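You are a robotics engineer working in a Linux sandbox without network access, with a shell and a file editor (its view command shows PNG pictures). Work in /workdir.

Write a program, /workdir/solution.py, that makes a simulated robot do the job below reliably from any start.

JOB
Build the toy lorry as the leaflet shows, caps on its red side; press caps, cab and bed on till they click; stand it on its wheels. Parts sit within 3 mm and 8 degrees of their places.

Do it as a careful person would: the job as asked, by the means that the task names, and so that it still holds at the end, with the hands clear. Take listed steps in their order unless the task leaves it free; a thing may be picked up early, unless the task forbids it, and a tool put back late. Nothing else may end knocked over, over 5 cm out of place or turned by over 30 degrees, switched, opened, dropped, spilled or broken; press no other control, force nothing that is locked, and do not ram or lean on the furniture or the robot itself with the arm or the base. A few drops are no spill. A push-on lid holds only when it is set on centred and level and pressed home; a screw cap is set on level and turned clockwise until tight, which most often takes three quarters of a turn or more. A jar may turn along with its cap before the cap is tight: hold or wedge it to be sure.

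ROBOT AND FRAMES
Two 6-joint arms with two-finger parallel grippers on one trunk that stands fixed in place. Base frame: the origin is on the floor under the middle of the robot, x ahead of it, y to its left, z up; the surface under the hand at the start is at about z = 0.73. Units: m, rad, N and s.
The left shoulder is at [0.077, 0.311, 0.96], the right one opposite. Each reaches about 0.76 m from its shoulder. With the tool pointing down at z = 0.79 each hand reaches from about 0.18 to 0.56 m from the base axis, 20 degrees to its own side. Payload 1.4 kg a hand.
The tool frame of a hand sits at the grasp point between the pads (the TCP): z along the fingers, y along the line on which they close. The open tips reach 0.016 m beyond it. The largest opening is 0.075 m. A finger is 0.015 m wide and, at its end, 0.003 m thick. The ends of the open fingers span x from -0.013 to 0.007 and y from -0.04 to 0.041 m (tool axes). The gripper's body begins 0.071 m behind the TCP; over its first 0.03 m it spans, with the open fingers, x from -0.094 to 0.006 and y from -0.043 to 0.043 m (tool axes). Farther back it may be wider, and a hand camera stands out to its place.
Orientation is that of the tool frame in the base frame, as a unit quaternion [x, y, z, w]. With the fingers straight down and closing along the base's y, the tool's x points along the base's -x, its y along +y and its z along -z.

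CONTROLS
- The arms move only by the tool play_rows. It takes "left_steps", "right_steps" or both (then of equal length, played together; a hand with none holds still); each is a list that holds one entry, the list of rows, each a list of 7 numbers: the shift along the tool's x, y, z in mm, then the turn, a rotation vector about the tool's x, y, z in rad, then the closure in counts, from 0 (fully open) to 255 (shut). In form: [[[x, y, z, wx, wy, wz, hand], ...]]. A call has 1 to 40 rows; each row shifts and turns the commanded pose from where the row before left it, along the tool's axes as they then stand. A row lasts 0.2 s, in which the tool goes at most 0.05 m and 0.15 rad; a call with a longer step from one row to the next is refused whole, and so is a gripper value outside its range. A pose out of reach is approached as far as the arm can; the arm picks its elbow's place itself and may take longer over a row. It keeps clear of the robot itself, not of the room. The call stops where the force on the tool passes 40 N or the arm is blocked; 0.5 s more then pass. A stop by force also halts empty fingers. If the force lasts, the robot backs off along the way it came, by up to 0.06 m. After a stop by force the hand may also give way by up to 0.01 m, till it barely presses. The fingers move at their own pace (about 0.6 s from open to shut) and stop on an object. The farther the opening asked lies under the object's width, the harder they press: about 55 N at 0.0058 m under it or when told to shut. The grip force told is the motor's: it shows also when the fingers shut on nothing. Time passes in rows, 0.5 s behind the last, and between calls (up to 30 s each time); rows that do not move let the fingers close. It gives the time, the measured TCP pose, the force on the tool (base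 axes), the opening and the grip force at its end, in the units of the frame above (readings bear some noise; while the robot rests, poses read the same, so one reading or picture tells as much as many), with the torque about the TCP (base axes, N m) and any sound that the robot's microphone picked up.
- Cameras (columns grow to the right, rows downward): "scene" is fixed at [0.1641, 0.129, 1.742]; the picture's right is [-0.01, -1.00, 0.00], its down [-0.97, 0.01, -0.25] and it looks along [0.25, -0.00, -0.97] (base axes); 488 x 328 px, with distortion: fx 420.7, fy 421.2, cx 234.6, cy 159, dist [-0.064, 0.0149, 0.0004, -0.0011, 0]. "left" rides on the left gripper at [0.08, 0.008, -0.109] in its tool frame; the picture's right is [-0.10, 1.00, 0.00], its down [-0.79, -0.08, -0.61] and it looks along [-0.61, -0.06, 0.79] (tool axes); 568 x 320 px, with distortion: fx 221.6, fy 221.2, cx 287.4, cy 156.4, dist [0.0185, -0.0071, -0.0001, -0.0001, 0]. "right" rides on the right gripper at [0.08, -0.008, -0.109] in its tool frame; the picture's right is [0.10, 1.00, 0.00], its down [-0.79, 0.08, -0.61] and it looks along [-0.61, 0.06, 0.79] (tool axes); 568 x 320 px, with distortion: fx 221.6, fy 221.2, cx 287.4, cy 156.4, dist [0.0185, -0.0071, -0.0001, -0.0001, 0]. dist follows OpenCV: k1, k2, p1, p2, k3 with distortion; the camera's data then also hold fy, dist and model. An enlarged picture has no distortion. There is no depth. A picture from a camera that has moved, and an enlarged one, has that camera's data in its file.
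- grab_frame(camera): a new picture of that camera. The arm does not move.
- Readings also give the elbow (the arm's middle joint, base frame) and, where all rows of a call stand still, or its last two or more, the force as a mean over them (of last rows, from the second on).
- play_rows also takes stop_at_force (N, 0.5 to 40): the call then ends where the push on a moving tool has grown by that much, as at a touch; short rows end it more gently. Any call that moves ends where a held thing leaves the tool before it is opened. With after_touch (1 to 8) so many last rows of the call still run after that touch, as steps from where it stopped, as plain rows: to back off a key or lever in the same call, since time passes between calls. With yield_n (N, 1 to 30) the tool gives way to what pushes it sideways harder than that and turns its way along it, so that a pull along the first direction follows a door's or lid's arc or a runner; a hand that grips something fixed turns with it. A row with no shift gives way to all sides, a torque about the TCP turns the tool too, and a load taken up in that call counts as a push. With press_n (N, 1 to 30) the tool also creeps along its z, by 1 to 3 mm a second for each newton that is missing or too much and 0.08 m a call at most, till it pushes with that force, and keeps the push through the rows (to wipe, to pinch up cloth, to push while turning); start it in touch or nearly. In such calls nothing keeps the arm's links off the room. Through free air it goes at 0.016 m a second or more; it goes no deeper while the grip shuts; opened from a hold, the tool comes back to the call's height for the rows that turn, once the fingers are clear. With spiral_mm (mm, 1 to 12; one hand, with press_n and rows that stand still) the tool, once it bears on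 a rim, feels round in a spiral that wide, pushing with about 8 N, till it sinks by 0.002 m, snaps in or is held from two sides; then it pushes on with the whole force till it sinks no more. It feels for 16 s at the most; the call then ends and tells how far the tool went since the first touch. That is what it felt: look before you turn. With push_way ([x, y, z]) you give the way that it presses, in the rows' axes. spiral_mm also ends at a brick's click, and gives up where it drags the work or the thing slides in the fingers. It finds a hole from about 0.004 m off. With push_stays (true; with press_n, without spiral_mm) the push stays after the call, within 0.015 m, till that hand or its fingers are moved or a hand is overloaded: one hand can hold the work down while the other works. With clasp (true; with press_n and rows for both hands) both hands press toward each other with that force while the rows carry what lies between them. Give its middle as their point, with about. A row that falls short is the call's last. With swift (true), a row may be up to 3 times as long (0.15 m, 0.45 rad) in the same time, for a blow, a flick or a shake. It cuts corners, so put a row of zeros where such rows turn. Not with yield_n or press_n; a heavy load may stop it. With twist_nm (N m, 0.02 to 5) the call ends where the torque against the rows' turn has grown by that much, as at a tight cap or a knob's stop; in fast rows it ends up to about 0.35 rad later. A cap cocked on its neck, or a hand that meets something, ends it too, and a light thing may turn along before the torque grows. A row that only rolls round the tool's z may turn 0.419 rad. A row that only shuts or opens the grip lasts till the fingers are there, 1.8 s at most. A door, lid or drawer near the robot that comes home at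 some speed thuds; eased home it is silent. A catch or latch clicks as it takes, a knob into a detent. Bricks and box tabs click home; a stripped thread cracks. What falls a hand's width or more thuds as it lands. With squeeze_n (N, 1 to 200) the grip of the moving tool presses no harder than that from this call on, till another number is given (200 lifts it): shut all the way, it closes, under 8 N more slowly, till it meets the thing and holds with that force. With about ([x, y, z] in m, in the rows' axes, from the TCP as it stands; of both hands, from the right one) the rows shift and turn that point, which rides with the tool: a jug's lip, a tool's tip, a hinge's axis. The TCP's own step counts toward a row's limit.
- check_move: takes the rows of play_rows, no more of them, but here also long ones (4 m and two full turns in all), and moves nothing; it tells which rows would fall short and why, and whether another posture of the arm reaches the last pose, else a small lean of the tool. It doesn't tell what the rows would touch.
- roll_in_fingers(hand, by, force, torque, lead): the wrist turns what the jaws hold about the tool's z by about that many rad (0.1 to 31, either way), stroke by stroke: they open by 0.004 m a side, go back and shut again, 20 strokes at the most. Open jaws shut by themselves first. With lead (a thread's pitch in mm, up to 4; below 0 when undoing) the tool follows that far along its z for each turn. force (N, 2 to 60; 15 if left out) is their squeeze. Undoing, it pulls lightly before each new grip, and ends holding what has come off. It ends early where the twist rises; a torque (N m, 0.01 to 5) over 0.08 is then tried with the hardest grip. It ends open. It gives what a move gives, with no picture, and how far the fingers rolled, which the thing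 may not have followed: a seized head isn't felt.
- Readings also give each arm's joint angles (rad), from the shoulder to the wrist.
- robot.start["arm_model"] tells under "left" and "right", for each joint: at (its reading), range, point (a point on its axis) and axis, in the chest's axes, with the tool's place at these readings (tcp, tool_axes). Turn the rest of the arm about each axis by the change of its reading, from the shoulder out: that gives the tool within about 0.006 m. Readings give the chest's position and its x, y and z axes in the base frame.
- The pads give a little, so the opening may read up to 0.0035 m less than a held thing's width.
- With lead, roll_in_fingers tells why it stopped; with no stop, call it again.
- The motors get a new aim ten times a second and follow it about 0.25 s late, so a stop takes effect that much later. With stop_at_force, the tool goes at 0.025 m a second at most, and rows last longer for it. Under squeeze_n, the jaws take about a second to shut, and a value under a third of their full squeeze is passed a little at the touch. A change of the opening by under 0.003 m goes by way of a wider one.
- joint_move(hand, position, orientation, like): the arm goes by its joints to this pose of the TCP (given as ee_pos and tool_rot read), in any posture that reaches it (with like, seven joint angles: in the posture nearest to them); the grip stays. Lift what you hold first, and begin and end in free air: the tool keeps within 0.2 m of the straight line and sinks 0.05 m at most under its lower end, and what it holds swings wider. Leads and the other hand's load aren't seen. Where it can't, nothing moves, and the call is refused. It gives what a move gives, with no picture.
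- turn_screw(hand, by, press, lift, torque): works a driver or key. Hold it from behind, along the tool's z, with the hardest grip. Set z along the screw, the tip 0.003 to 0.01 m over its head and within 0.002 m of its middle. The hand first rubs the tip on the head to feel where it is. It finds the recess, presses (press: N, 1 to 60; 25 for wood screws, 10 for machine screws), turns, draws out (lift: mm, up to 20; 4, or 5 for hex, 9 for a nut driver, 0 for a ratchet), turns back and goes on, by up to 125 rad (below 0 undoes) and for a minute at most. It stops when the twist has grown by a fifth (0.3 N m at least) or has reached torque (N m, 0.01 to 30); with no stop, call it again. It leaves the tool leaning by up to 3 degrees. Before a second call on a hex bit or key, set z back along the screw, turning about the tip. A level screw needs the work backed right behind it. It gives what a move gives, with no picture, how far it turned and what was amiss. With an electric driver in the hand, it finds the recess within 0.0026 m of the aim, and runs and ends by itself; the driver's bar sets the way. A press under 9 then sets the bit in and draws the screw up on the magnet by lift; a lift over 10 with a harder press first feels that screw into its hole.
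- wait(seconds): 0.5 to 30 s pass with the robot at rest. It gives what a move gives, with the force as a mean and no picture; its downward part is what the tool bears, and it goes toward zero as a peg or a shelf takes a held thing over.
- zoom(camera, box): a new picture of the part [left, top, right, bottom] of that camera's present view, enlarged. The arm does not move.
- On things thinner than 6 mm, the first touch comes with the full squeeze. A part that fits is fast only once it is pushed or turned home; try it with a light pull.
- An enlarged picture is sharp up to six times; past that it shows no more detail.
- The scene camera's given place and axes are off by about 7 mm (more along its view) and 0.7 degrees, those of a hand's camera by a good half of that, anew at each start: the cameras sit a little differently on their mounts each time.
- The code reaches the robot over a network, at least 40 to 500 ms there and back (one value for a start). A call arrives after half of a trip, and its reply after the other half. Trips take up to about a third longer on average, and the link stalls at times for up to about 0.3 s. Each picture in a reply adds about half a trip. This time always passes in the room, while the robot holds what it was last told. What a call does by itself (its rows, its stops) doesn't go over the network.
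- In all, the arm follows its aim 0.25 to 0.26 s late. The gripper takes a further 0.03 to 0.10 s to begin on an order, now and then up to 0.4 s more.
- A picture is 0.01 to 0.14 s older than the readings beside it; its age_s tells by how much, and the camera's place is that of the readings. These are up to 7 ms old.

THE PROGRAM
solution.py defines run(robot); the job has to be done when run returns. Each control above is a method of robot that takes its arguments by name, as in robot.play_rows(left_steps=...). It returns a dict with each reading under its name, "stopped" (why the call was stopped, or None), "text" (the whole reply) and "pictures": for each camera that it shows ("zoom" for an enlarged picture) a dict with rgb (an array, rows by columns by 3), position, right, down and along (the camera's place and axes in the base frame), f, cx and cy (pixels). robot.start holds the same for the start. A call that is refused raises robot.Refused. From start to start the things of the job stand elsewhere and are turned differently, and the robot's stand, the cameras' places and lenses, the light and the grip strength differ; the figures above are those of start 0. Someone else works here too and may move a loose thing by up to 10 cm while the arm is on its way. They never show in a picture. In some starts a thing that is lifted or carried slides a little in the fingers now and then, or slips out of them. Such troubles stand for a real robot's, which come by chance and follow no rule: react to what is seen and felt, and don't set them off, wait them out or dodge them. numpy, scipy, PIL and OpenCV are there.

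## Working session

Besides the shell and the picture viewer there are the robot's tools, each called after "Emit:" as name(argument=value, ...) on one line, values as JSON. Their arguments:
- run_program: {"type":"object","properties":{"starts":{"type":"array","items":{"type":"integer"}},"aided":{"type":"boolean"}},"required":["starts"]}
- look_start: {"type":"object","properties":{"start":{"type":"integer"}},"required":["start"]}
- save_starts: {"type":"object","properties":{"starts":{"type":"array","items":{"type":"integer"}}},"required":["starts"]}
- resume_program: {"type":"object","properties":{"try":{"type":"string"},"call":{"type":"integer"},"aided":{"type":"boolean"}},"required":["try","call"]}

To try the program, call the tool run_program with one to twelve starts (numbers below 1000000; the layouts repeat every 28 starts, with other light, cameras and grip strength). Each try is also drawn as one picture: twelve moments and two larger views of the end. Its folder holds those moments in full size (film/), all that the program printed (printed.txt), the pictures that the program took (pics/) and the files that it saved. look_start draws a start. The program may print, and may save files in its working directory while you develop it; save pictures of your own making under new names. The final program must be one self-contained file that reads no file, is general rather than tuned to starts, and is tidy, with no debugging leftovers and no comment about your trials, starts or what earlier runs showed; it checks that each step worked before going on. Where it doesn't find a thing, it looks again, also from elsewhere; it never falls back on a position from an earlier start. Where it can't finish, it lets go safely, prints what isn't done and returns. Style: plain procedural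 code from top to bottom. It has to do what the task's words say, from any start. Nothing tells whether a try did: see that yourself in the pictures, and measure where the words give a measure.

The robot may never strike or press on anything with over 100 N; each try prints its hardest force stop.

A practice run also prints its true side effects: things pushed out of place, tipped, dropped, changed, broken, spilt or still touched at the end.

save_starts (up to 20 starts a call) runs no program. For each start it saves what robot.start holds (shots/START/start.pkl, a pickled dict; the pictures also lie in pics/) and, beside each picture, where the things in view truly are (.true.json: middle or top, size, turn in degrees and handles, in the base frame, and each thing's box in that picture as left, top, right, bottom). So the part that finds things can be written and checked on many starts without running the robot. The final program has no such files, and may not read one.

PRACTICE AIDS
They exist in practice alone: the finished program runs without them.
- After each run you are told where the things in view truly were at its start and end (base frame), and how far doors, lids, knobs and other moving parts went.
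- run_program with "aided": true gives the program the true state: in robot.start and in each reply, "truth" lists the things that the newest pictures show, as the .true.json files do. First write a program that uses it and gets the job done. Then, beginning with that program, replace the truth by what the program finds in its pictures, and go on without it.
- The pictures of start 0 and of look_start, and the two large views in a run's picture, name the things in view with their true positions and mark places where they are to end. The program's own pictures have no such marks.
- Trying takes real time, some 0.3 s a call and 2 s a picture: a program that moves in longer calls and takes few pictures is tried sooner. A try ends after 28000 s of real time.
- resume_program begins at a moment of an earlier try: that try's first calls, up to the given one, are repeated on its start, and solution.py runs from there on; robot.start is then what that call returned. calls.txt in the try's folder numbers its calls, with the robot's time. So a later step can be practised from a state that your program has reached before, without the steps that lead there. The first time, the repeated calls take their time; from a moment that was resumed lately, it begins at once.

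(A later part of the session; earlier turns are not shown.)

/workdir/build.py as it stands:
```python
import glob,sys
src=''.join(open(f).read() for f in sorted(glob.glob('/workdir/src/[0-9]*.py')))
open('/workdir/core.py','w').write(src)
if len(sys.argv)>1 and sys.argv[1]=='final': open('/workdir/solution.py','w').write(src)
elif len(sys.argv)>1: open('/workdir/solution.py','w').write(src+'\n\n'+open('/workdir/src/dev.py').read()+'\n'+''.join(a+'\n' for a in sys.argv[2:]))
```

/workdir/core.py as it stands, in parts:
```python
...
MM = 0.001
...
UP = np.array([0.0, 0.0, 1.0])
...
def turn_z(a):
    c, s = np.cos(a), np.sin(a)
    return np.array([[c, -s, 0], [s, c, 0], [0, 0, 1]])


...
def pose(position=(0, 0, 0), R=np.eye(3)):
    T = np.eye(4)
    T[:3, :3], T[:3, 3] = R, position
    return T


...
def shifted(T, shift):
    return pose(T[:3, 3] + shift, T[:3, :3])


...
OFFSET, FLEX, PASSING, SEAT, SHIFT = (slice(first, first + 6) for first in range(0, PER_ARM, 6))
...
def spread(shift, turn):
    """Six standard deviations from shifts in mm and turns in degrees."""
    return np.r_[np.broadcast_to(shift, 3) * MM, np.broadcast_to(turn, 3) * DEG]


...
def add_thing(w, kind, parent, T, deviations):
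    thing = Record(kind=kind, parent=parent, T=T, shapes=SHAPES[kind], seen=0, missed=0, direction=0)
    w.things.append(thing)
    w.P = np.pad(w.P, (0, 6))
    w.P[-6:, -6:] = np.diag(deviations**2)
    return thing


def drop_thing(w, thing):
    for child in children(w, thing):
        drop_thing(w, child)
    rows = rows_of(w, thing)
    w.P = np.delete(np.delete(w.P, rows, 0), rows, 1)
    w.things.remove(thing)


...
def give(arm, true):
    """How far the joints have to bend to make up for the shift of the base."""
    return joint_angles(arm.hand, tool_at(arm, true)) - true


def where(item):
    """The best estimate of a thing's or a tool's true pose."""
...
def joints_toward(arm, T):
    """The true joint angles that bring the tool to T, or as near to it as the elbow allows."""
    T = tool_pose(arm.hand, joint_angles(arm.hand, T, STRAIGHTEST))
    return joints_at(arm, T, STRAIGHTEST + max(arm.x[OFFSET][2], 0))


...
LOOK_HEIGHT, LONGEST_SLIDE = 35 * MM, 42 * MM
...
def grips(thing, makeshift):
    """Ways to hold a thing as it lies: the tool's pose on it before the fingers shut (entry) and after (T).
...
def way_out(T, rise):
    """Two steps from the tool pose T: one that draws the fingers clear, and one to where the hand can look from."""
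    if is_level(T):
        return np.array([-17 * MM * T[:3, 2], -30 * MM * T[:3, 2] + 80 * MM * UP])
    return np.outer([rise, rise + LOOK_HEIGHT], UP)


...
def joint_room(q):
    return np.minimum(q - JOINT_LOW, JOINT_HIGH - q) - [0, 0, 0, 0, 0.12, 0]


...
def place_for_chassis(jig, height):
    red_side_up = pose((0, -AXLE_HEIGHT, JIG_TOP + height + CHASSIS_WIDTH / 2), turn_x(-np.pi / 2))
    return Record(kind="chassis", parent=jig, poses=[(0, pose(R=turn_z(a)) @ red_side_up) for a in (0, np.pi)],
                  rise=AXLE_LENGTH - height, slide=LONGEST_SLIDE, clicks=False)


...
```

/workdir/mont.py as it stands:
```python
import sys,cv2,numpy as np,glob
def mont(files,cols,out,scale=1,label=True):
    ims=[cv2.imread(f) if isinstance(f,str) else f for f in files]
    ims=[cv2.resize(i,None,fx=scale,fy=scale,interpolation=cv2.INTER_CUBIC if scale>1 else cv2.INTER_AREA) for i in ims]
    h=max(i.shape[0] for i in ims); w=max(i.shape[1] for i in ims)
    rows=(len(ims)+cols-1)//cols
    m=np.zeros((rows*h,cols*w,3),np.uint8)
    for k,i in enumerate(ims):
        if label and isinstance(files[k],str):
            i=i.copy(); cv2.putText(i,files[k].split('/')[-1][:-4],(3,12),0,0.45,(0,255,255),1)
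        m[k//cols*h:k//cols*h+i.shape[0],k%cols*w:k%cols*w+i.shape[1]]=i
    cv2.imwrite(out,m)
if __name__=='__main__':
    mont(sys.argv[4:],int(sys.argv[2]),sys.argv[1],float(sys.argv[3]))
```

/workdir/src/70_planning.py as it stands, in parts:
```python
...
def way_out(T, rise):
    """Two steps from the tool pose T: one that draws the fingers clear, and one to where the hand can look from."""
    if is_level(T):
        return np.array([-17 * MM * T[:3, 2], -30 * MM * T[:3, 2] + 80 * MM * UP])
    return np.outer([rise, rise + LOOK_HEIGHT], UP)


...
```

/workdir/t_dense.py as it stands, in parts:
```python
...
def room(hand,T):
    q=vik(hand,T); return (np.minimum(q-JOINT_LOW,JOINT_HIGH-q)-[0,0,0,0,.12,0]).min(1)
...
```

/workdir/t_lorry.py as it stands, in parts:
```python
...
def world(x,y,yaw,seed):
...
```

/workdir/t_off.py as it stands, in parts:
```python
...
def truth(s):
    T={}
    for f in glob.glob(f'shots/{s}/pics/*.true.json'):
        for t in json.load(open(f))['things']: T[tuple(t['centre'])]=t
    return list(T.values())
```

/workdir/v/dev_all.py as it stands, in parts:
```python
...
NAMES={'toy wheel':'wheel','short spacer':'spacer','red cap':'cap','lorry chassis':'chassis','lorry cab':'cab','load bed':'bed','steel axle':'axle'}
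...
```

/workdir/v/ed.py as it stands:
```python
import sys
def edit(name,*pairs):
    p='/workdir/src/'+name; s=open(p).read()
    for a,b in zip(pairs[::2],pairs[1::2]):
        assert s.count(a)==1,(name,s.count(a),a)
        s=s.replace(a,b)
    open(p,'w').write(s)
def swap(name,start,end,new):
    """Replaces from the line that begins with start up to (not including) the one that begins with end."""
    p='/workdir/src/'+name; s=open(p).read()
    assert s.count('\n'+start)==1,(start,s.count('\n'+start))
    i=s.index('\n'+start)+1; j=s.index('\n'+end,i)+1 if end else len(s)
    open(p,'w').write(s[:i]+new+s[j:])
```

```bash
cd /workdir && cat src/dev.py; cat v/l3.py; cat t_replay.py; ls runs | tail -20
```

```text
import pickle, time, sys, traceback, types
np.set_printoptions(precision=1, suppress=True, linewidth=200)
NAMES={'toy wheel':'wheel','short spacer':'spacer','red cap':'cap','lorry chassis':'chassis','lorry cab':'cab','load bed':'bed','steel axle':'axle'}
DEV=Record(calls=0,truth=[],t=0,log=open('log.txt','w'),texts=open('texts.txt','w'),shots=True,seen='',place=None,step=0)
sys.modules['rec']=types.ModuleType('rec'); sys.modules['rec'].Record=Record; Record.__module__='rec'
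def upgrade(w):
    if len(w.arms['left'].x)==24:
        ix=np.r_[0:24,27:51,54:len(w.P)+6]; P=np.zeros((len(w.P)+6,)*2); P[np.ix_(ix,ix)]=w.P; w.P=P
        for k,a in enumerate(w.arms.values()): a.x=np.r_[a.x,0,0,0]; a.rows=27*k+np.arange(27)
    for t in w.things:
        if t.kind=='stand': t.shapes=SHAPES['stand']
    return w
def restore(robot,path):
    DEV.calls,DEV.step,w=pickle.load(open(path,'rb')); upgrade(w); w.robot=Spy(robot); [a.__dict__.setdefault('load',0) for a in w.arms.values()]; w.__dict__.setdefault('stacked',([t.T for t in w.things if t.kind=='chassis']+[None])[0]); return w
def say(*a):
    print('%4d %5.0f'%(DEV.calls,DEV.t),*a,file=DEV.log,flush=True)
class Spy:
    def __init__(s,robot): s.r=robot; s.start=robot.start; s.Refused=robot.Refused
    def __getattr__(s,name):
        def call(**k):
            DEV.calls+=1
            if DEV.calls>1250: raise TooLong()
            r=getattr(s.r,name)(**k); DEV.t=r.get('t',DEV.t)
            if r.get('truth'): DEV.truth=r['truth']
            if name!='zoom': print(DEV.calls,name,{a:b for a,b in k.items() if 'steps' not in a},r['text'],file=DEV.texts,flush=True)
            if r.get('stopped'): say('STOPPED',r['stopped'])
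            for l in r['text'].splitlines():
                if l.startswith('heard'): say('HEARD',l)
            return r
        return call
def true_of(t):
    c=where(t)@np.r_[0,0,0.051 if t.kind=='axle' else 0.0125 if t.kind=='chassis' else HEIGHT[t.kind]/2,1]
    L=[x for x in DEV.truth if NAMES.get(x['name'])==t.kind]
    if not L: return None,c[:3]
    return min(L,key=lambda x:norm(np.array(x['centre'])-c[:3])),c[:3]
def wrap(name,before=None,after=None):
    f=globals()[name]
    def g(*a,**k):
        if before: before(*a,**k)
        r=f(*a,**k)
        if after: after(r,*a,**k)
        return r
    globals()[name]=g
def dump(w,name):
    r=w.robot; w.robot=None
    pickle.dump((DEV.calls,DEV.step,w),open(name,'wb')); w.robot=r
def overlay(w,view):
    im=np.clip(255*(np.clip(view.rgb[:,:,::-1],0,255)/255)**0.7,0,255).astype(np.uint8).copy(); C=camera_pose(view.arm)
    for t in w.things:
        if t.kind in PLAINEST_FIRST and t.shapes:
            p,n,k,sh=outline(view,t,inverse(C)@where(t),solids_in_view(w,view,t))
            for u in pixels(view,p): cv2.circle(im,tuple(int(x) for x in np.rint(u)),1,(0,255,0),-1)
    cv2.imwrite('o%04d.jpg'%view.call,im,[cv2.IMWRITE_JPEG_QUALITY,85])
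def _pic(v,w,arm,about=None): v.call=DEV.calls
wrap('picture',after=_pic)
def _fit(r,w,view,thing,*a,**k): thing.last=r and tuple(round(float(x),2) for x in (r.support,r.surprise,r.share))
wrap('fit',after=_fit)
def _ma(r,w,view):
    if DEV.shots and hasattr(w,'jig'): overlay(w,view)
    DEV.seen=' '.join('%s%s%.2f/%.1f'%(t.kind[:3],'+' if t in r else '-',*t.last[:2]) for t in w.things if getattr(t,'last',None) and (t.last[2]>0.3 or t in r))
wrap('measure_all',after=_ma)
def relerr(w,arm):
    s=''
    for t in children(w,arm):
        P=DEV.place
        if P is None or P.parent is w.table: continue
        o=P.parent if P.parent.kind!='jig' else w.axles[0]
        (a,ca),(b,cb)=true_of(t),true_of(o)
        if a and b:
            R=turn_z(b['yaw']*DEG-yaw_of(where(o))) if o.kind=='chassis' else np.eye(3)
            s+=' err%s tilt%s/%s'%((R@(ca-cb)-(np.array(a['centre'])-b['centre']))/MM,a['tilt'],b['tilt'])
    return s
def _ci(r,w,arm,aim,about,height):
    miss=difference(shifted(aim(),height*UP),where(arm))
    say(' in h%.0f miss'%(height/MM),miss[:3]/MM,relerr(w,arm),'|',DEV.seen)
wrap('come_in',after=_ci)
def _co(r,w,arm,thing,*a): say(' check',r,'tool z %.0f'%((where(arm)[2,3]-TABLE_Z)/MM),'|',DEV.seen)
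wrap('check_on',after=_co)
def _an(r,w,view,thing,found):
    if r is not found: say('NUDGED',thing.kind,difference(r.pose,where(thing))/np.r_[[MM]*3,[DEG]*3],'%.2f/%.1f -> %.2f/%.1f'%(found.support,found.surprise,r.support,r.surprise))
wrap('after_nudge',after=_an)
def _st0(w,arm,goal,tol): DEV.c0=DEV.calls
def _st(r,w,arm,goal,tol): say(' settled',DEV.calls-DEV.c0,difference(goal,where(arm))[:3]/MM)
wrap('settle',_st0,_st)
def _ha(r,arm,T): say(' height %.1f of %.1f'%(r/MM,DEV.place.rise/MM if DEV.place else 0),'side',(where(arm)-T)[:2,3]/MM,'turn',difference(where(arm),T)[3:]/DEG,'F',arm.force)
wrap('height_above',after=_ha)
def _pd(r,w,arm,force):
    P=DEV.place; t=children(w,arm)
    say(' push',force,'F',arm.force,'at',(inverse(where(P.parent))@where(t[0]))[:3,3]/MM if P and t else '')
wrap('push_down',after=_pd)
def _pick(w,arm,thing,grip): DEV.place=None; say('PICK',thing.kind,arm.hand,where(thing)[:3,3]*1000,'up',where(thing)[2,:3],'dir',thing.direction,'gripcost %.1f w%.0f'%(grip.cost,grip.width/MM))
def _picked(r,w,arm,thing,grip): say(' held',arm.opening/MM,difference(thing.T,inverse(grip.T))[:3]/MM,difference(thing.T,inverse(grip.T))[3:]/DEG,thing.last)
wrap('pick',_pick,_picked)
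def _so(r,w,arm,T): say(' at lean %.0f q'%(np.arccos(-T[2,2])/DEG),(arm.q/DEG).round(),'|',DEV.seen)
wrap('stand_off',after=_so)
def _put(w,arm,thing,place,*a): DEV.place=place; say('PUT',thing.kind,'on',place.parent.kind)
wrap('put',_put)
def _lf(r,w,thing): say(' look_for',thing.kind,r,thing.T[:3,3]/MM,DEV.seen)
wrap('look_for',after=_lf)
def table_list(w): return ' '.join('%s%d(%.0f,%.0f%s)'%(t.kind[:3],t.seen,*(t.T[:2,3]*1000),'' if t.T[2,2]>0.9 else ' up%s'%t.T[2,:3].round()) for t in children(w,w.table))
def _se0(w,kind,count): DEV.c1=DEV.calls
def _se(r,w,kind,count):
    if DEV.calls>DEV.c1: say('SEARCHED',kind,count,'calls',DEV.calls-DEV.c1,table_list(w))
wrap('search',_se0,_se)
def _ie(r,w,view):
    if not r: say('UNEXPECTED view')
wrap('is_as_expected',after=_ie)
def _sv(r,w): say('SURVEY',table_list(w))
wrap('survey',after=_sv)
def _nm0(*a): DEV.cpu=time.process_time()
def _nm(r,*a): say('MOVE cost %.1f'%r.cost,(r.thing.kind,r.place.parent.kind) if r.cost<np.inf else '','cpu %.0f'%(time.process_time()-DEV.cpu))
wrap('next_move',_nm0,_nm)
def _as(r,w,view,thing,found,deg):
    if r is not found: say('SLID',thing.kind,difference(inverse(where(view.arm))@r.pose,thing.T)/np.r_[[MM]*3,[DEG]*3],'%.2f/%.1f -> %.2f/%.1f'%(found.support,found.surprise,r.support,r.surprise))
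wrap('after_slide',after=_as)
def _ash(r,w,view,thing,found):
    if r is not found: say('SHOVED',thing.kind,(inverse(where(thing))@r.pose)[:3,3]/MM,'%.2f/%.1f -> %.2f/%.1f'%(found.support,found.surprise,r.support,r.surprise))
wrap('after_shove',after=_ash)
def _ti(r,w,view,kind,starts,unseen):
    if r and hasattr(w,'bench'): say('NOTICED',kind,r.T[:3,3]/MM,r.T[2,:3],r.seen,r.last)
wrap('take_in',after=_ti)
_persist=persist
def persist(w,step,*d):
    def guarded(w,*d):
        try: return step(w,*d)
        except (Setback,w.robot.Refused): raise
        except Exception: say('CRASH',traceback.format_exc()); raise TooLong()
    return _persist(w,guarded,*d)
def _fh0(f):
    def g(w):
        try: return f(w)
        except (Setback,w.robot.Refused): raise
        except Exception: say('CRASH',traceback.format_exc()); raise TooLong()
    return g
free_hand=_fh0(free_hand)
class TooLong(BaseException): pass
def _ps(w,step,*d): say('STEP',DEV.step,step.__name__,*d,'cpu %.0f'%time.process_time()); dump(w,'w%04d.pkl'%DEV.calls); DEV.step+=1
wrap('persist',_ps)
def _sb(self,*a): Exception.__init__(self,*a); say('SETBACK',*a)
Setback.__init__=_sb
DEV.mv=open('moves.txt','w')
def _pl0(w,arm,aims): DEV.q0,DEV.a0=arm.q.copy(),arm.aim.copy()
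def _pl(r,w,arm,aims): print(DEV.calls,int(arm.hand=='left'),len(aims),len(children(w,arm)),*np.r_[DEV.q0,DEV.a0,aims[max(len(aims)-2,0)],arm.aim,arm.q,arm.force].round(5),file=DEV.mv,flush=True)
wrap('play',_pl0,_pl)
_run,_new_world,_steps=run,new_world,leaflet_steps
def run(robot):
    global new_world,leaflet_steps
    if RESUME:
        w=restore(robot,'/workdir/runs/'+RESUME); new_world=lambda r:w; leaflet_steps=lambda first=DEV.step:_steps()[first:]
    try: _run(Spy(robot))
    except TooLong: say('GAVE UP')
RESUME=None
import sys; sys.path.insert(0,'/workdir')
from t_lorry import *
for x,y,yaw in [(0.45,-0.09,-90),(0.45,-0.04,-90),(0.45,0.01,-90),(0.45,0.06,-90),(0.5,0.01,-90),(0.48,0.06,-45)][int(sys.argv[1])::2]:
    for seed in (3,):
        t0=time.time(); w,ch=world(x,y,yaw,seed); drop_thing(w,ch); OUT.clear()
        for a in w.axles:
            add_thing(w,'wheel',a,pose(),spread(0,0)); add_thing(w,'spacer',a,pose((0,0,0.014)),spread(0,0))
        add_thing(w,'chassis',w.table,pose((0.3,0.15,0),turn_z(seed*1.3)),spread(0,0)).__dict__.update(direction=99,seen=9)
        w.brought,w.heard=None,''
        try: fit_chassis(w,0.028)
        except Setback as e: OUT.append(str(e))
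        print(x,y,yaw,seed,*OUT,'%.0fs'%(time.time()-t0),flush=True)
"""replay(run_dir, upto_call): restores the last dumped state before that call and replays the recorded replies."""
import sys,os,re,json,glob,ast,types,pickle
os.makedirs('/workdir/v/rp',exist_ok=True); os.chdir('/workdir/v/rp')
src=open(os.environ.get('CORE','/workdir/core.py')).read()+'\n'+open(os.environ.get('DEVF','/workdir/src/dev.py')).read()
exec(compile(src,'/workdir/v/dev_all.py','exec'),globals()); open('/workdir/v/dev_all.py','w').write(src)
sys.path.insert(0,'/workdir'); from mont import mont
class Stop(BaseException): pass
class Replay:
    start=None
    class Refused(Exception): pass
    def __init__(s,d,upto):
        s.d=d; s.upto=upto; s.T={}
        for m in re.finditer(r'^(\d+) (\w+) (\{.*?\}) (.*?)(?=^\d+ \w+ \{|\Z)',open(d+'/texts.txt').read(),re.S|re.M): s.T[int(m[1])]=(m[2],m[4])
        s.names={int(l.split()[0]):l.split()[3] for l in open(d+'/calls.txt')}
        fs=sorted([f[:-5] for f in glob.glob(d+'/pics/*.json') if '/000_' not in f and 'true' not in f],key=lambda f:int(f.split('/')[-1].split('_')[0]))
        s.pics=dict(zip([n for n in sorted(s.names) if s.names[n] in('zoom','grab_frame')],fs))
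    def __getattr__(s,name):
        def call(**k):
            n=DEV.calls
            if n>s.upto: raise Stop()
            if s.names[n]!=name: print('DIVERGED at',n,name,s.names[n]); raise Stop()
            if name in('zoom','grab_frame'):
                cam='zoom' if name=='zoom' else k['camera']; f=s.pics[n]
                j=json.load(open(f+'.json')); j['rgb']=cv2.imread(f+'.png')[:,:,::-1]
                return dict(text='',stopped=None,pictures={cam:j})
            text=s.T[n][1]; r=dict(text=text,stopped=None)
            for l in text.splitlines():
                if l.startswith('stopped'): r['stopped']=l
                elif ': ' in l:
                    a,b=l.split(': ',1)
                    try: r[a]=ast.literal_eval(b)
                    except Exception: pass
            return r
        return call
LAST=Record()
def _keep(v,w,arm,about=None): LAST.view=v; LAST.w=w; LAST.before=pickle.dumps((v,Record(**{**w.__dict__,'robot':None}))); 
wrap('picture',after=_keep)
def state_at(run,call,quiet=True):
    """(view, w) as they were right after picture `call` was taken."""
    d='/workdir/runs/'+run; fs=[f for f in sorted(glob.glob(d+'/w*.pkl')) if int(f[-8:-4])<call]
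    if not quiet: DEV.log=sys.stdout
    w=restore(Replay(d,call),fs[-1])
    try:
        for st in _steps()[DEV.step:]: persist(w,*st[1:])
    except Stop: pass
    return pickle.loads(LAST.before)
def show(w,view,name,fits=()):
    im=np.clip(255*(np.clip(view.rgb[:,:,::-1],0,255)/255)**0.7,0,255).astype(np.uint8).copy(); C=camera_pose(view.arm)
    for t,T,col in [(t,where(t),(0,255,0)) for t in w.things if t.kind in PLAINEST_FIRST]+[(t,T,(255,0,255)) for t,T in fits]:
        p,n,k,sh=outline(view,t,inverse(C)@T,solids_in_view(w,view,t))
        for u in pixels(view,p): cv2.circle(im,tuple(int(x) for x in np.rint(u)),1,col,-1)
    cv2.imwrite('/workdir/v/'+name,im)
def brief(f): return f and 'sup %.2f sur %.1f share %.2f n %d con %.2f'%(f.support,f.surprise,f.share,f.count,f.contrast)
def state(run,call):
    return upgrade(pickle.load(open('/workdir/runs/%s/w%04d.pkl'%(run,call),'rb'))[2])
def why(w,thing,top=6):
    rows=[]
    for arm in w.arms.values():
        sc=scene_at(w,arm,thing)
        for g in grips(thing):
            for turn in symmetries(thing.kind):
                T0=where(thing)
                if T0[2,:3]@turn[:3,:3]@T0[2,:3]<0.97: continue
                T=T0@turn@g.T; res=[]
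                on=hand_spheres(round(wide_enough(g.width,SPARE_OPENING)/MM))
                for h in [0*UP,*way_out(T,height_of(thing))]:
                    Th=shifted(T,h); q=joint_angles(arm.hand,Th); room=np.minimum(q-JOINT_LOW,JOINT_HIGH-q)-[0,0,0,0,.12,0]
                    fr=freedom(sc,arm_spheres(arm.hand,q,on)); res.append((room.min()-9*(q[2]<0.25),room.argmin(),fr.min(),fr.argmin(),q))
                bad=sum(max(0.03-r[0],0)*10+max(0.35-r[2],0)*0.3 for r in res)
                rows.append((bad,arm.hand,g.cost,g.width,np.round(T[:3,2],2).tolist(),np.round(T[:2,0],1).tolist(),[(round(float(r[0]),2),int(r[1]),round(float(r[2]),2),sc.poses[r[3]][:3,3].round(2).tolist()) for r in res]))
    for r in sorted(rows,key=lambda r:r[0])[:top]: print('%.2f %s c%.0f w%.3f'%r[:4],*r[4:])
def got(run,call): return pickle.load(open('/workdir/v/st/%s_%s.pkl'%(run,call),'rb'))
028_start19
028_start20
029_start15
030_start18
031_start21
031_start22
031_start23
031_start24
031_start25
031_start26
031_start27
032_start23
034_start24
034_start3
035_start15
035_start23
035_start24
035_start29
035_start41
036_start23
```

```bash
cd /workdir && grep -n -A6 "def way_out" src_bak6/70_planning.py; cat t_lorry.py v/l2.py; grep -n -A22 "PUT chassis on jig" runs/035_start41/log.txt | cut -c1-200 | head -60
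```

```text
79:def way_out(T, rise):
80-    """Two steps from the tool pose T: one that draws the fingers clear, and one to where the hand can look from."""
81-    if is_level(T):
82-        return np.array([-20 * MM * T[:3, 2], -35 * MM * T[:3, 2] + 80 * MM * UP])
83-    return np.outer([rise, rise + LOOK_HEIGHT], UP)
84-
85-
import sys
from t_plan import *
def world(x,y,yaw,seed):
    w=truth_world(24); rng=np.random.default_rng(seed)
    for t in children(w,w.table):
        if t.kind in PARTS: drop_thing(w,t)
    w.jig.T=pose((x,y,0),turn_z(yaw*DEG)); loose(w,'leaflet')[0].T=w.jig.T@pose((0,0.15,0),turn_x(LEAFLET_SLOPE))
    if seed:
        d=rng.multivariate_normal(np.zeros(54),w.P[:54,:54]*0.7)
        for a in w.arms.values(): a.x+=d[a.rows]; a.x[PASSING]=0
    ch=add_thing(w,'chassis',w.jig,place_for_chassis(w.jig,0.028).poses[seed%2][1],spread(0,0)); model_lorry(w,ch)
    return w,ch
if __name__=='__main__':
  for x,yaw in [(0.45,-90),(0.5,-90),(0.55,-90),(0.65,-90),(0.48,-45),(0.6,-45)][int(sys.argv[1])::2]:
    for y in (-0.09,-0.04,0.01,0.06,0.11):
        out=[]
        for seed in range(5):
            w,ch=world(x,y,yaw,seed); ways=ways_to_take(w,ch,False)
            m=plan_move(w,ch,place_on_table(w,ch,free_spots(w,ch,[STANDING],MIDDLE)),(),ways)
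            out.append('%d:%.0f/%.0f%s'%(len(ways),least_cost(ways),m.cost,m.arm.hand[0] if m.arm else '-'))
        print(x,y,yaw,*out,flush=True)
import sys; sys.path.insert(0,'/workdir')
from t_lorry import *
for x,y,yaw in [(0.45,-0.09,-90),(0.45,-0.04,-90),(0.45,0.01,-90),(0.45,0.06,-90),(0.5,0.01,-90),(0.48,0.06,-45)][int(sys.argv[1])::2]:
    out=[]; t0=time.time()
    for seed in range(1,20,2):
        w,ch=world(x,y,yaw,seed); ways=ways_to_take(w,ch,False)
        m=plan_move(w,ch,place_on_table(w,ch,free_spots(w,ch,[STANDING],MIDDLE)),(),ways)
        out.append('%d:%.0f%s%.0f'%(len(ways),m.cost,m.arm.hand[0] if m.arm else '-',np.arccos(min(1,m.grip.entry[:3,2]@m.grip.T[:3,2]))/DEG if m.arm else 0))
    print(x,y,yaw,*out,'%.0fs'%(time.time()-t0),flush=True)
99: 184   296 PUT chassis on jig
100- 186   305  at lean 90 q [-64.  57.  96. -65. -61.  92.] | whe+0.93/0.8 cha+0.83/0.2 axl+0.90/0.1 axl+0.89/0.8 spa+0.71/0.3 spa+0.83/0.2
101- 189   309  in h106 miss [ 0.3  1.2 -5.2]  err[0.6 0.6 0.2] tilt90/0 | whe+0.92/1.3 whe+0.98/0.8 cha+0.85/0.2 axl+0.94/0.2 axl+0.89/0.6 spa+0.85/0.1 spa+0.69/0.1
102- 191   312  in h95 miss [1.2 0.6 2.1]  err[-0.3  1.3 -0.1] tilt90/0 | whe+0.94/0.6 jig+1.00/1.1 whe+0.98/0.8 cha+0.87/0.2 axl+0.95/0.2 axl+0.91/0.7 spa+0.87/0.3 spa+0.86/0.4
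103- 193   315  in h89 miss [ 1.   1.2 -0.1]  err[-0.1  0.8  0.1] tilt90/0 | whe+0.98/0.7 jig+1.00/1.2 whe+0.99/0.4 cha+0.87/0.2 axl+0.90/0.3 axl+0.92/0.7 spa+0.90/0.2 spa+0.93/0.1
104- 197   320  settled 4 [-2.1  0.7 -2.7]
105- 198   322  height 72.8 of 84.0 side [-1.3  0.5] turn [ 0.2 -0.1  0.1] F [-1.5  1.9  0.4]
106- 199   323  height 68.5 of 84.0 side [0.8 0.7] turn [-0.3 -0.1  0.1] F [ 0.4  0.7 -0.8]
107- 201   327  push 0 F [-0.1  0.2  0.3] at 
108- 216   364  look_for chassis False [ 0. -9. 68.] whe-0.18/3.1 jig+0.89/2.6 whe+0.93/0.7 cha-0.02/1.1 axl-0.00/0.2 axl-0.32/1.6
109- 227   391  look_for chassis False [ 0. -9. 68.] whe-0.22/2.8 jig+0.93/2.2 whe+0.93/0.4 cha-0.25/5.1 axl-0.00/0.1 axl-0.19/0.8
110- 243   427 NOTICED spacer [ 376.3 -103.    -0.1] [ 0. -0.  1.] 1 (1.0, 0.01, 1.0)
111- 245   427 UNEXPECTED view
112- 246   427 UNEXPECTED view
113- 247   427 UNEXPECTED view
114- 248   427 UNEXPECTED view
115- 249   427 UNEXPECTED view
116- 250   427 UNEXPECTED view
117- 251   427 UNEXPECTED view
118- 252   427 UNEXPECTED view
119- 253   427 UNEXPECTED view
120- 254   427 UNEXPECTED view
121- 255   427 UNEXPECTED view
```

```bash
cd /workdir && cp -r src src_bak7 && python3 - <<'E'
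exec(open('v/ed.py').read())
edit('70_planning.py','[-17 * MM * T[:3, 2], -30 * MM * T[:3, 2] + 80 * MM * UP]','[-27 * MM * T[:3, 2], -33 * MM * T[:3, 2] + 80 * MM * UP]')
E
python3 build.py dev && cat t_plan.py | head -60; export OMP_NUM_THREADS=1; (python3 v/l2.py 0 & python3 v/l2.py 1; wait)
```

```text
from t_off import *
import time
def truth_world(s):
    w=Record(things=[],arms={},P=np.zeros((48,48)),busy=None,variety=0,dice=np.random.default_rng(0),on_deck=[],last_seen={},rests={k:[resting(k,np.eye(3))] for k in PARTS})
    for k,h in enumerate(HANDS):
        w.busy=w.arms[h]=Record(kind='arm',hand=h,x=np.zeros(27),rows=np.arange(27)+27*k,q=PARKED*[OUTWARD[h],1,1,1,1,1],opening=0.0,failed=[])
    start_filter(w); w.table=add_thing(w,'table',None,pose((0,0,.73)),spread(0,0)); add_thing(w,'stand',None,np.eye(4),spread(0,0))
    T=truth(s); ax=[t for t in T if t['name']=='steel axle']; c=np.mean([t['centre'] for t in ax],0)
    w.jig=add_thing(w,'jig',w.table,pose((c[0],c[1],0),turn_z(ax[0]['yaw']*DEG)),spread(0,0))
    w.axles=[add_thing(w,'axle',w.jig,pose((x*AXLE_X,0,JIG_TOP)),spread(0,0)) for x in (-1,1)]
    add_thing(w,'leaflet',w.table,w.jig.T@pose((0,0.15,0),turn_x(LEAFLET_SLOPE)),spread(0,0))
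    for t in T:
        k=NAMES.get(t['name'])
        if k and k!='axle': add_thing(w,k,w.table,pose((*t['centre'][:2],0),turn_z(t['yaw']*DEG)),spread(0,0)).__dict__.update(direction=99,seen=9)
    for p in {1:[(0.175,0.348)],5:[(0.533,0.026)],6:[(0.532,0.074)]}.get(s,[]): add_thing(w,'spacer',w.table,pose((*p,0)),spread(0,0)).seen=9
    w.bench=ConvexHull(np.vstack([corners_of(t,where(t)) for t in children(w,w.table) if t.kind!='leaflet'])[:,:2]).equations
    return w
OUT=[]
def fake_carry(w,m):
    c,st=plan_pick(m.arm,m.thing,m.grip,scene_at(w,m.arm,m.thing)); c2,s2=plan_put(m.arm,m.place,m.grip,obstacles(w,m.arm,ROOM_TO_WORK,[base_of(w,m.place.parent)],[m.thing]))
    OUT.append('%s%s:%s%.0f%s/l%.0f'%(m.thing.kind[:3],'>T(%.2f,%.2f)'%tuple(s2.item[:2,3]) if m.place.parent is w.table else '',m.arm.hand[0].upper(),m.cost,'w' if m.grip.cost>=4 else '',np.arccos(-st.T[2,2])/DEG))
    w.busy=m.arm; seat(w,m.thing,m.place.parent,s2.item,spread(0,0))
    if m.place.parent is not w.table: w.brought=s2.item; w.heard='snap'
core.carry_out=fake_carry; core.look_for=lambda w,t:True; core.search=lambda *a:None; core.measure_all=core.picture=lambda *a:None
if __name__=='__main__':
  for s in [int(a) for a in sys.argv[1:]] or range(14):
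    w=truth_world(s); t0=time.time(); OUT.clear()
    for name,step,*d in leaflet_steps()[1:]:
        w.brought,w.heard=None,''
        try: step(w,*d)
        except Setback as e: OUT.append('-' if 'to be seen' in str(e) else 'FAIL(%s)'%e)
    print(s,' '.join(OUT),'%.0fs'%(time.time()-t0),flush=True)
0.45 -0.09 -90 11:27l3 24:24l0 10:27l3 10:27l3 9:28l3 9:27l3 12:26l0 10:27l3 15:26l0 6:29l3 5s
0.45 -0.04 -90 7:27l3 9:26l3 6:28l3 6:27l3 5:28l3 6:28l3 6:27l3 5:27l3 10:27l0 4:30l3 6s
0.45 0.06 -90 6:27r3 10:25r3 10:25r0 6:27r0 8:26r0 3:28r3 10:25r3 9:25r0 8:27r3 7:26r0 5s
0.45 0.01 -90 7:27r3 9:27r3 5:27r3 5:28r3 7:27r3 5:30l3 8:27r3 5:27r3 8:27r3 5:27r3 5s
0.5 0.01 -90 71:20r0 23:24r3 54:21r3 73:20r0 71:20r0 73:20r0 34:22r3 61:21r3 58:21r0 73:20r0 6s
0.48 0.06 -45 64:22l3 17:24l3 44:22l0 70:22l0 68:22l0 70:22l0 23:22l3 50:22l0 64:22l3 67:22l0 7s
```

```bash
cd /workdir && export OMP_NUM_THREADS=1; (python3 v/l3.py 0 & python3 v/l3.py 1; wait)
```

```text
0.45 -0.09 -90 3 cha:L25/l0 0s
0.45 0.01 -90 3 no hand can bring a chassis to its place 7s
0.45 -0.04 -90 3 cha:L28/l10 9s
0.5 0.01 -90 3 cha:L26/l10 9s
0.45 0.06 -90 3 cha>T(0.38,-0.22):R42/l20 cha:R32/l0 18s
0.48 0.06 -45 3 cha>T(0.38,-0.22):R39/l20 cha:R29/l40 16s
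```

```bash
cd /workdir && cat > v/l4.py <<'E'
import sys; sys.path.insert(0,'/workdir')
from t_lorry import *
np.set_printoptions(precision=2,suppress=True,linewidth=200)
x,y,yaw,seed=0.45,0.01,-90,3
w,ch=world(x,y,yaw,seed); drop_thing(w,ch)
P=place_for_chassis(w.jig,0.028)
c=add_thing(w,'chassis',w.table,pose((0.3,0.15,0),turn_z(1.3)),spread(0,0))
rows=[]
for arm in w.arms.values():
  for g in grips(c,False):
    for _,T in P.poses:
      T=where(w.jig)@T@g.T
      for low in (0.024,0.042):
        st=[low*UP,(P.rise+LOOK_HEIGHT)*UP,*(low*UP+way_out(T,P.rise))]
        r=[]
        for s in st:
            q=joints_toward(arm,shifted(T,s)); room=np.minimum(joint_room(q-arm.x[OFFSET]),joint_room(q+give(arm,q))); r.append((round(room.min(),2),int(room.argmin())))
        rows.append((min(a for a,b in r),arm.hand,g.cost,np.round(T[:3,2],2),np.round(T[:3,3],3),low,r))
for r in sorted(rows,key=lambda r:-r[0])[:14]: print(*r)
E
python3 v/l4.py
```

```text
0.02 right 1.5625 [ 0.98 -0.17 -0.  ] [0.44 0.03 0.8 ] 0.042 [(np.float64(0.04), 3), (np.float64(0.11), 4), (np.float64(0.02), 3), (np.float64(0.04), 4)]
-0.0 right 1.5625 [ 0.98 -0.17 -0.  ] [0.44 0.03 0.8 ] 0.024 [(np.float64(0.02), 3), (np.float64(0.11), 4), (np.float64(-0.0), 3), (np.float64(0.04), 4)]
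-0.03 left 1.5625 [ 0.98  0.17 -0.  ] [ 0.44 -0.01  0.8 ] 0.042 [(np.float64(-0.01), 3), (np.float64(0.13), 4), (np.float64(-0.03), 3), (np.float64(0.05), 4)]
-0.03 right 0.0 [ 0.98 -0.17 -0.  ] [0.44 0.01 0.8 ] 0.042 [(np.float64(-0.0), 3), (np.float64(0.13), 4), (np.float64(-0.03), 3), (np.float64(0.05), 4)]
-0.06 left 1.5625 [ 0.98  0.17 -0.  ] [ 0.44 -0.01  0.8 ] 0.024 [(np.float64(-0.03), 3), (np.float64(0.13), 4), (np.float64(-0.06), 3), (np.float64(0.05), 4)]
-0.06 right 0.0 [ 0.98 -0.17 -0.  ] [0.44 0.01 0.8 ] 0.024 [(np.float64(-0.03), 3), (np.float64(0.13), 4), (np.float64(-0.06), 3), (np.float64(0.05), 4)]
-0.08 left 0.0 [ 0.98  0.17 -0.  ] [0.44 0.01 0.8 ] 0.042 [(np.float64(-0.05), 3), (np.float64(0.11), 3), (np.float64(-0.08), 3), (np.float64(0.06), 4)]
-0.08 right 1.5625 [ 0.98 -0.17 -0.  ] [ 0.44 -0.    0.8 ] 0.042 [(np.float64(-0.05), 3), (np.float64(0.1), 3), (np.float64(-0.08), 3), (np.float64(0.07), 4)]
-0.09 left 1.5625 [ 0.94  0.34 -0.  ] [0.44 0.02 0.8 ] 0.024 [(np.float64(-0.01), 4), (np.float64(-0.01), 4), (np.float64(-0.08), 4), (np.float64(-0.09), 4)]
-0.09 left 1.5625 [ 0.94  0.34 -0.  ] [0.44 0.02 0.8 ] 0.042 [(np.float64(-0.01), 4), (np.float64(-0.01), 4), (np.float64(-0.08), 4), (np.float64(-0.09), 4)]
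-0.1 right 1.5625 [ 0.94 -0.34 -0.  ] [ 0.44 -0.    0.8 ] 0.024 [(np.float64(-0.03), 4), (np.float64(-0.03), 4), (np.float64(-0.09), 4), (np.float64(-0.1), 4)]
-0.1 right 1.5625 [ 0.94 -0.34 -0.  ] [ 0.44 -0.    0.8 ] 0.042 [(np.float64(-0.03), 4), (np.float64(-0.03), 4), (np.float64(-0.09), 4), (np.float64(-0.1), 4)]
-0.11 left 0.0 [ 0.94  0.34 -0.  ] [0.44 0.01 0.8 ] 0.024 [(np.float64(-0.03), 4), (np.float64(-0.03), 4), (np.float64(-0.09), 4), (np.float64(-0.11), 4)]
-0.11 left 0.0 [ 0.94  0.34 -0.  ] [0.44 0.01 0.8 ] 0.042 [(np.float64(-0.03), 4), (np.float64(-0.03), 4), (np.float64(-0.09), 4), (np.float64(-0.11), 4)]
```

```bash
cd /workdir && cat > v/jigs.py <<'E'
import sys; sys.path.insert(0,'/workdir')
from t_off import *
import os
for s in range(28):
    if not os.path.exists('/workdir/shots/%d'%s): print(s,'-'); continue
    T=truth(s); ax=[t for t in T if t['name']=='steel axle']; c=np.mean([t['centre'] for t in ax],0)
    far=[(t['name'][:9],np.round(t['centre'][:2],3).tolist(),round(min(np.hypot(t['centre'][0]-0.06,t['centre'][1]-y) for y in (-.3,.3)),3)) for t in T if NAMES.get(t['name']) and min(np.hypot(t['centre'][0]-0.06,t['centre'][1]-y) for y in (-.3,.3))>0.62 and 'axle' not in t['name']]
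    print(s,c[:2].round(3),ax[0]['yaw'],len(T),far,sorted(set(t['name'] for t in T if not NAMES.get(t['name']))))
E
python3 v/jigs.py
```

```text
0 [0.5  0.06] -90.0 15 [] []
1 [0.45 0.11] -90.0 14 [] []
2 [ 0.55 -0.09] -90.0 15 [] []
3 [0.55 0.01] -90.0 15 [] []
4 [ 0.55 -0.04] -90.0 15 [] []
5 [ 0.5  -0.04] -90.0 14 [] []
6 [0.5  0.01] -90.0 15 [] ['leaflet']
7 [0.523 0.113] -45.0 16 [('red cap', [0.685, 0.023], np.float64(0.684))] ['small enamel tin']
8 [0.65 0.01] -90.0 15 [('toy wheel', [0.726, 0.086], np.float64(0.7))] []
9 [0.5  0.06] -90.0 15 [] []
10 [ 0.55 -0.09] -90.0 15 [] []
11 [0.594 0.042] -45.0 14 [('red cap', [0.697, -0.33], np.float64(0.638)), ('load bed', [0.775, -0.241], np.float64(0.717))] []
12 [ 0.5  -0.04] -90.0 16 [] ['leaflet']
13 [ 0.45 -0.09] -90.0 16 [] ['leaflet']
14 -
15 [0.6  0.11] -90.0 15 [('toy wheel', [0.715, 0.384], np.float64(0.66))] []
16 -
17 -
18 -
19 -
20 [ 0.538 -0.099] -135.0 14 [('toy wheel', [0.64, -0.005], np.float64(0.651)), ('short spa', [0.739, 0.075], np.float64(0.715)), ('short spa', [0.751, -0.026], np.float64(0.743))] ['leaflet']
21 [ 0.45 -0.09] -90.0 15 [] []
22 [ 0.55 -0.09] -90.0 15 [] []
23 [0.5  0.06] -90.0 15 [] []
24 [ 0.45 -0.04] -90.0 15 [] []
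25 [0.5  0.01] -90.0 15 [] []
26 [ 0.6  -0.04] -90.0 15 [] []
27 [0.5  0.11] -90.0 15 [] []
```

```bash
cd /workdir && for d in runs/0[23][0-9]_start*; do [ -f $d/log.txt ] && echo "$d $(tail -1 $d/log.txt | cut -c1-12) $(tail -1 $d/printed.txt | cut -c1-50) | $(grep SETBACK $d/log.txt | cut -c20-70 | sort | uniq -c | sort -rn | head -4 | tr -s ' ' | tr '\n' ';')"; done | cut -c1-260
```

```text
runs/020_start0  667   804 S The lorry is built and stands on its wheels. |  1 the chassis is not where it stood; 1 the cab does not go on;
runs/020_start4  652   762 S The lorry is built and stands on its wheels. |  1 the spacer is not where it was; 1 the cab does not go on;
runs/020_start9 1178  1470   Not done: press the cab on; press the bed on |  7 the cab does not go on; 1 the cab has slipped out of the fingers;
runs/021_start1  435   573   Not done: put a spacer on axle 2 (layer 4); put a  |  7 the spacer is not where it was; 1 the spacer does not show between the fingers;
runs/021_start10  600   666 S The lorry is built and stands on its wheels. |  1 the chassis has slipped out of the fingers; 1 stopped in row 6 (right hand): the arm was blocked;;
runs/021_start2  622   769   Not done: press the bed on |  8 the bed is not where it was; 1 the chassis has slipped out of the fingers;
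runs/021_start5  534   904   Not done: put a spacer on axle 2 (layer 4); put a  |  5 the spacer is not where it was; 4 no hand can bring a spacer to its place;
runs/021_start6 1186  2109 S Not done: put a spacer on axle 2 (layer 4); put a  |  7 no hand can bring a spacer to its place; 1 the spacer is not where it was;
runs/021_start7  544   792   Not done: put a cap on axle 2 (layer 6); stand the |  8 the cap does not show between the fingers;
runs/022_start1  580   741   Not done: put a spacer on axle 2 (layer 4); put a  |  7 the spacer is not where it was; 1 the spacer does not show under the fingers;
runs/022_start11 2396  3162 S Not done: put a wheel on axle 2 (layer 1); put a s |  8 no hand can bring a wheel to its place; 1 the wheel is not where it was; 1 the wheel does not get home;
runs/022_start12  AttributeError: 'Record' object has no attribute ' |  1 the spacer does not show under the fingers;
runs/022_start13  AttributeError: 'Record' object has no attribute ' |  1 the chassis is not where it was;
runs/022_start2  531   658 S The lorry is built and stands on its wheels. | 
runs/022_start3  612   768 S The lorry is built and stands on its wheels. | 
runs/022_start5 1975  2868 S Not done: put a wheel on axle 2 (layer 5); put a c |  8 no wheel is to be seen;
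runs/022_start6  AttributeError: 'Record' object has no attribute ' |  2 the chassis does not go on;
runs/022_start7  569   809 S The lorry is built and stands on its wheels. |  3 the spacer is not where it was; 1 the chassis does not show under the fingers;
runs/022_start8 1761  2905 S Not done: put a wheel on axle 2 (layer 5); put a c |  8 no hand can bring a wheel to its place; 4 the spacer is not where it was; 1 the hand has no room to go in; 1 the fingers missed the wheel;
runs/023_start1  203   288   Not done: put a wheel on axle 1 (layer 1); put a w | 
runs/023_start11  108   152   Not done: put a wheel on axle 1 (layer 1); put a w | 
runs/023_start12  109   144   Not done: put a wheel on axle 1 (layer 1); put a w | 
runs/023_start13  108   154   Not done: put a wheel on axle 1 (layer 1); put a w | 
runs/023_start37  109   171   Not done: put a wheel on axle 1 (layer 1); put a w | 
runs/023_start5  130   275   Not done: bring the far parts near; put a wheel on | 
runs/023_start6  131   272   Not done: bring the far parts near; put a wheel on | 
runs/023_start8  107   200   Not done: bring the far parts near; put a wheel on | 
runs/024_start8   51    75 S Not done: bring the far parts near; put a wheel on |  16 the spacer lies badly in the fingers;
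runs/025_start8  592   834 S The lorry is built and stands on its wheels. | 
runs/026_start1  884  1051 S The lorry is built and stands on its wheels. |  6 the spacer does not show under the fingers;
runs/026_start11  562   651 S The lorry is built and stands on its wheels. | 
runs/026_start12  631   694 S The lorry is built and stands on its wheels. |  1 the chassis is not where it was; 1 the chassis has slipped out of the fingers; 1 the chassis does not go on;
runs/026_start13  497   583 S The lorry is built and stands on its wheels. | 
runs/026_start37  491   585 S The lorry is built and stands on its wheels. | 
runs/026_start5  692   908 S The lorry is built and stands on its wheels. |  1 the chassis is not where it stood;
runs/026_start6  615   790 S The lorry is built and stands on its wheels. | 
runs/027_start13  460   554 S The lorry is built and stands on its wheels. | 
runs/027_start14  502   740 S The lorry is built and stands on its wheels. | 
runs/028_start15  589   794 S The lorry is built and stands on its wheels. |  2 the cap is not where it was;
runs/028_start16  540   734 S The lorry is built and stands on its wheels. | 
runs/028_start17  533   610 S The lorry is built and stands on its wheels. | 
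runs/028_start18 1251  2024 G Setback: the fingers missed the cab. |  1 the fingers missed the cab; 1 the chassis has slipped out of the fingers; 1 stopped in row 6 (left hand): the force on the tool; 1 stopped in row 2 (right hand): the force on the too;
runs/028_start19  545   699 S The lorry is built and stands on its wheels. |  1 the chassis does not show under the fingers;
runs/028_start20 1251  1883 G Setback: no hand can bring a spacer to its place. |  5 no hand can bring a spacer to its place; 1 stopped in row 2 (right hand): the force on the too; 1 stopped in row 2 (left hand): the force on the tool;
runs/030_start18  670  1029 S The lorry is built and stands on its wheels. |  1 the bed has slipped out of the fingers; 1 the bed does not go on;
runs/031_start21  572   870 S The lorry is built and stands on its wheels. | 
runs/031_start22  508   648 S The lorry is built and stands on its wheels. | 
runs/031_start23  408   681 S Not done: put a spacer on axle 2 (layer 4); put a  |  6 the spacer does not show under the fingers; 1 stopped in row 17 (left hand): the arm was blocked;; 1 stopped in row 16 (left hand): the arm was blocked;; 1 stopped in row 12 
runs/031_start24  600  1000   Not done: stand the lorry on its wheels; press the |  8 the fingers missed the chassis;
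runs/031_start25  483   606 S The lorry is built and stands on its wheels. | 
runs/031_start26  566   892 S The lorry is built and stands on its wheels. |  1 the bed is not where it was;
runs/031_start27  493   786 S The lorry is built and stands on its wheels. | 
runs/032_start23  158   199 s  | 
runs/034_start24  [0.  0.2] every row is in reach | 
runs/034_start3  [0.  0.3] every row is in reach | 
runs/035_start15  544   805 S The lorry is built and stands on its wheels. |  1 the cap has slipped out of the fingers; 1 stopped in row 23 (right hand): the arm was blocked;
runs/035_start23  988  1620   Not done: put a spacer on axle 1 (layer 4); put a  |  5 the spacer does not show under the fingers; 2 the spacer is not where it was; 1 the hand does not get to the chassis; 1 the chassis does not go on;
runs/035_start24 1097  1515   Not done: press the cab on; press the bed on. |  5 the cab does not show under the fingers; 1 the cab is not where it was; 1 the cab has slipped out of the fingers; 1 the cab does not go on;
runs/035_start29  656   949 S The lorry is built and stands on its wheels. |  1 the hand does not get to the spacer;
runs/035_start41 1251  1978 G Setback: the spacer is not where it was. |  4 the spacer is not where it was; 1 no spacer is to be seen;
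runs/036_start23    2.22 a-q   |  1 stopped in row 6 (left hand): the arm was blocked; ;
```

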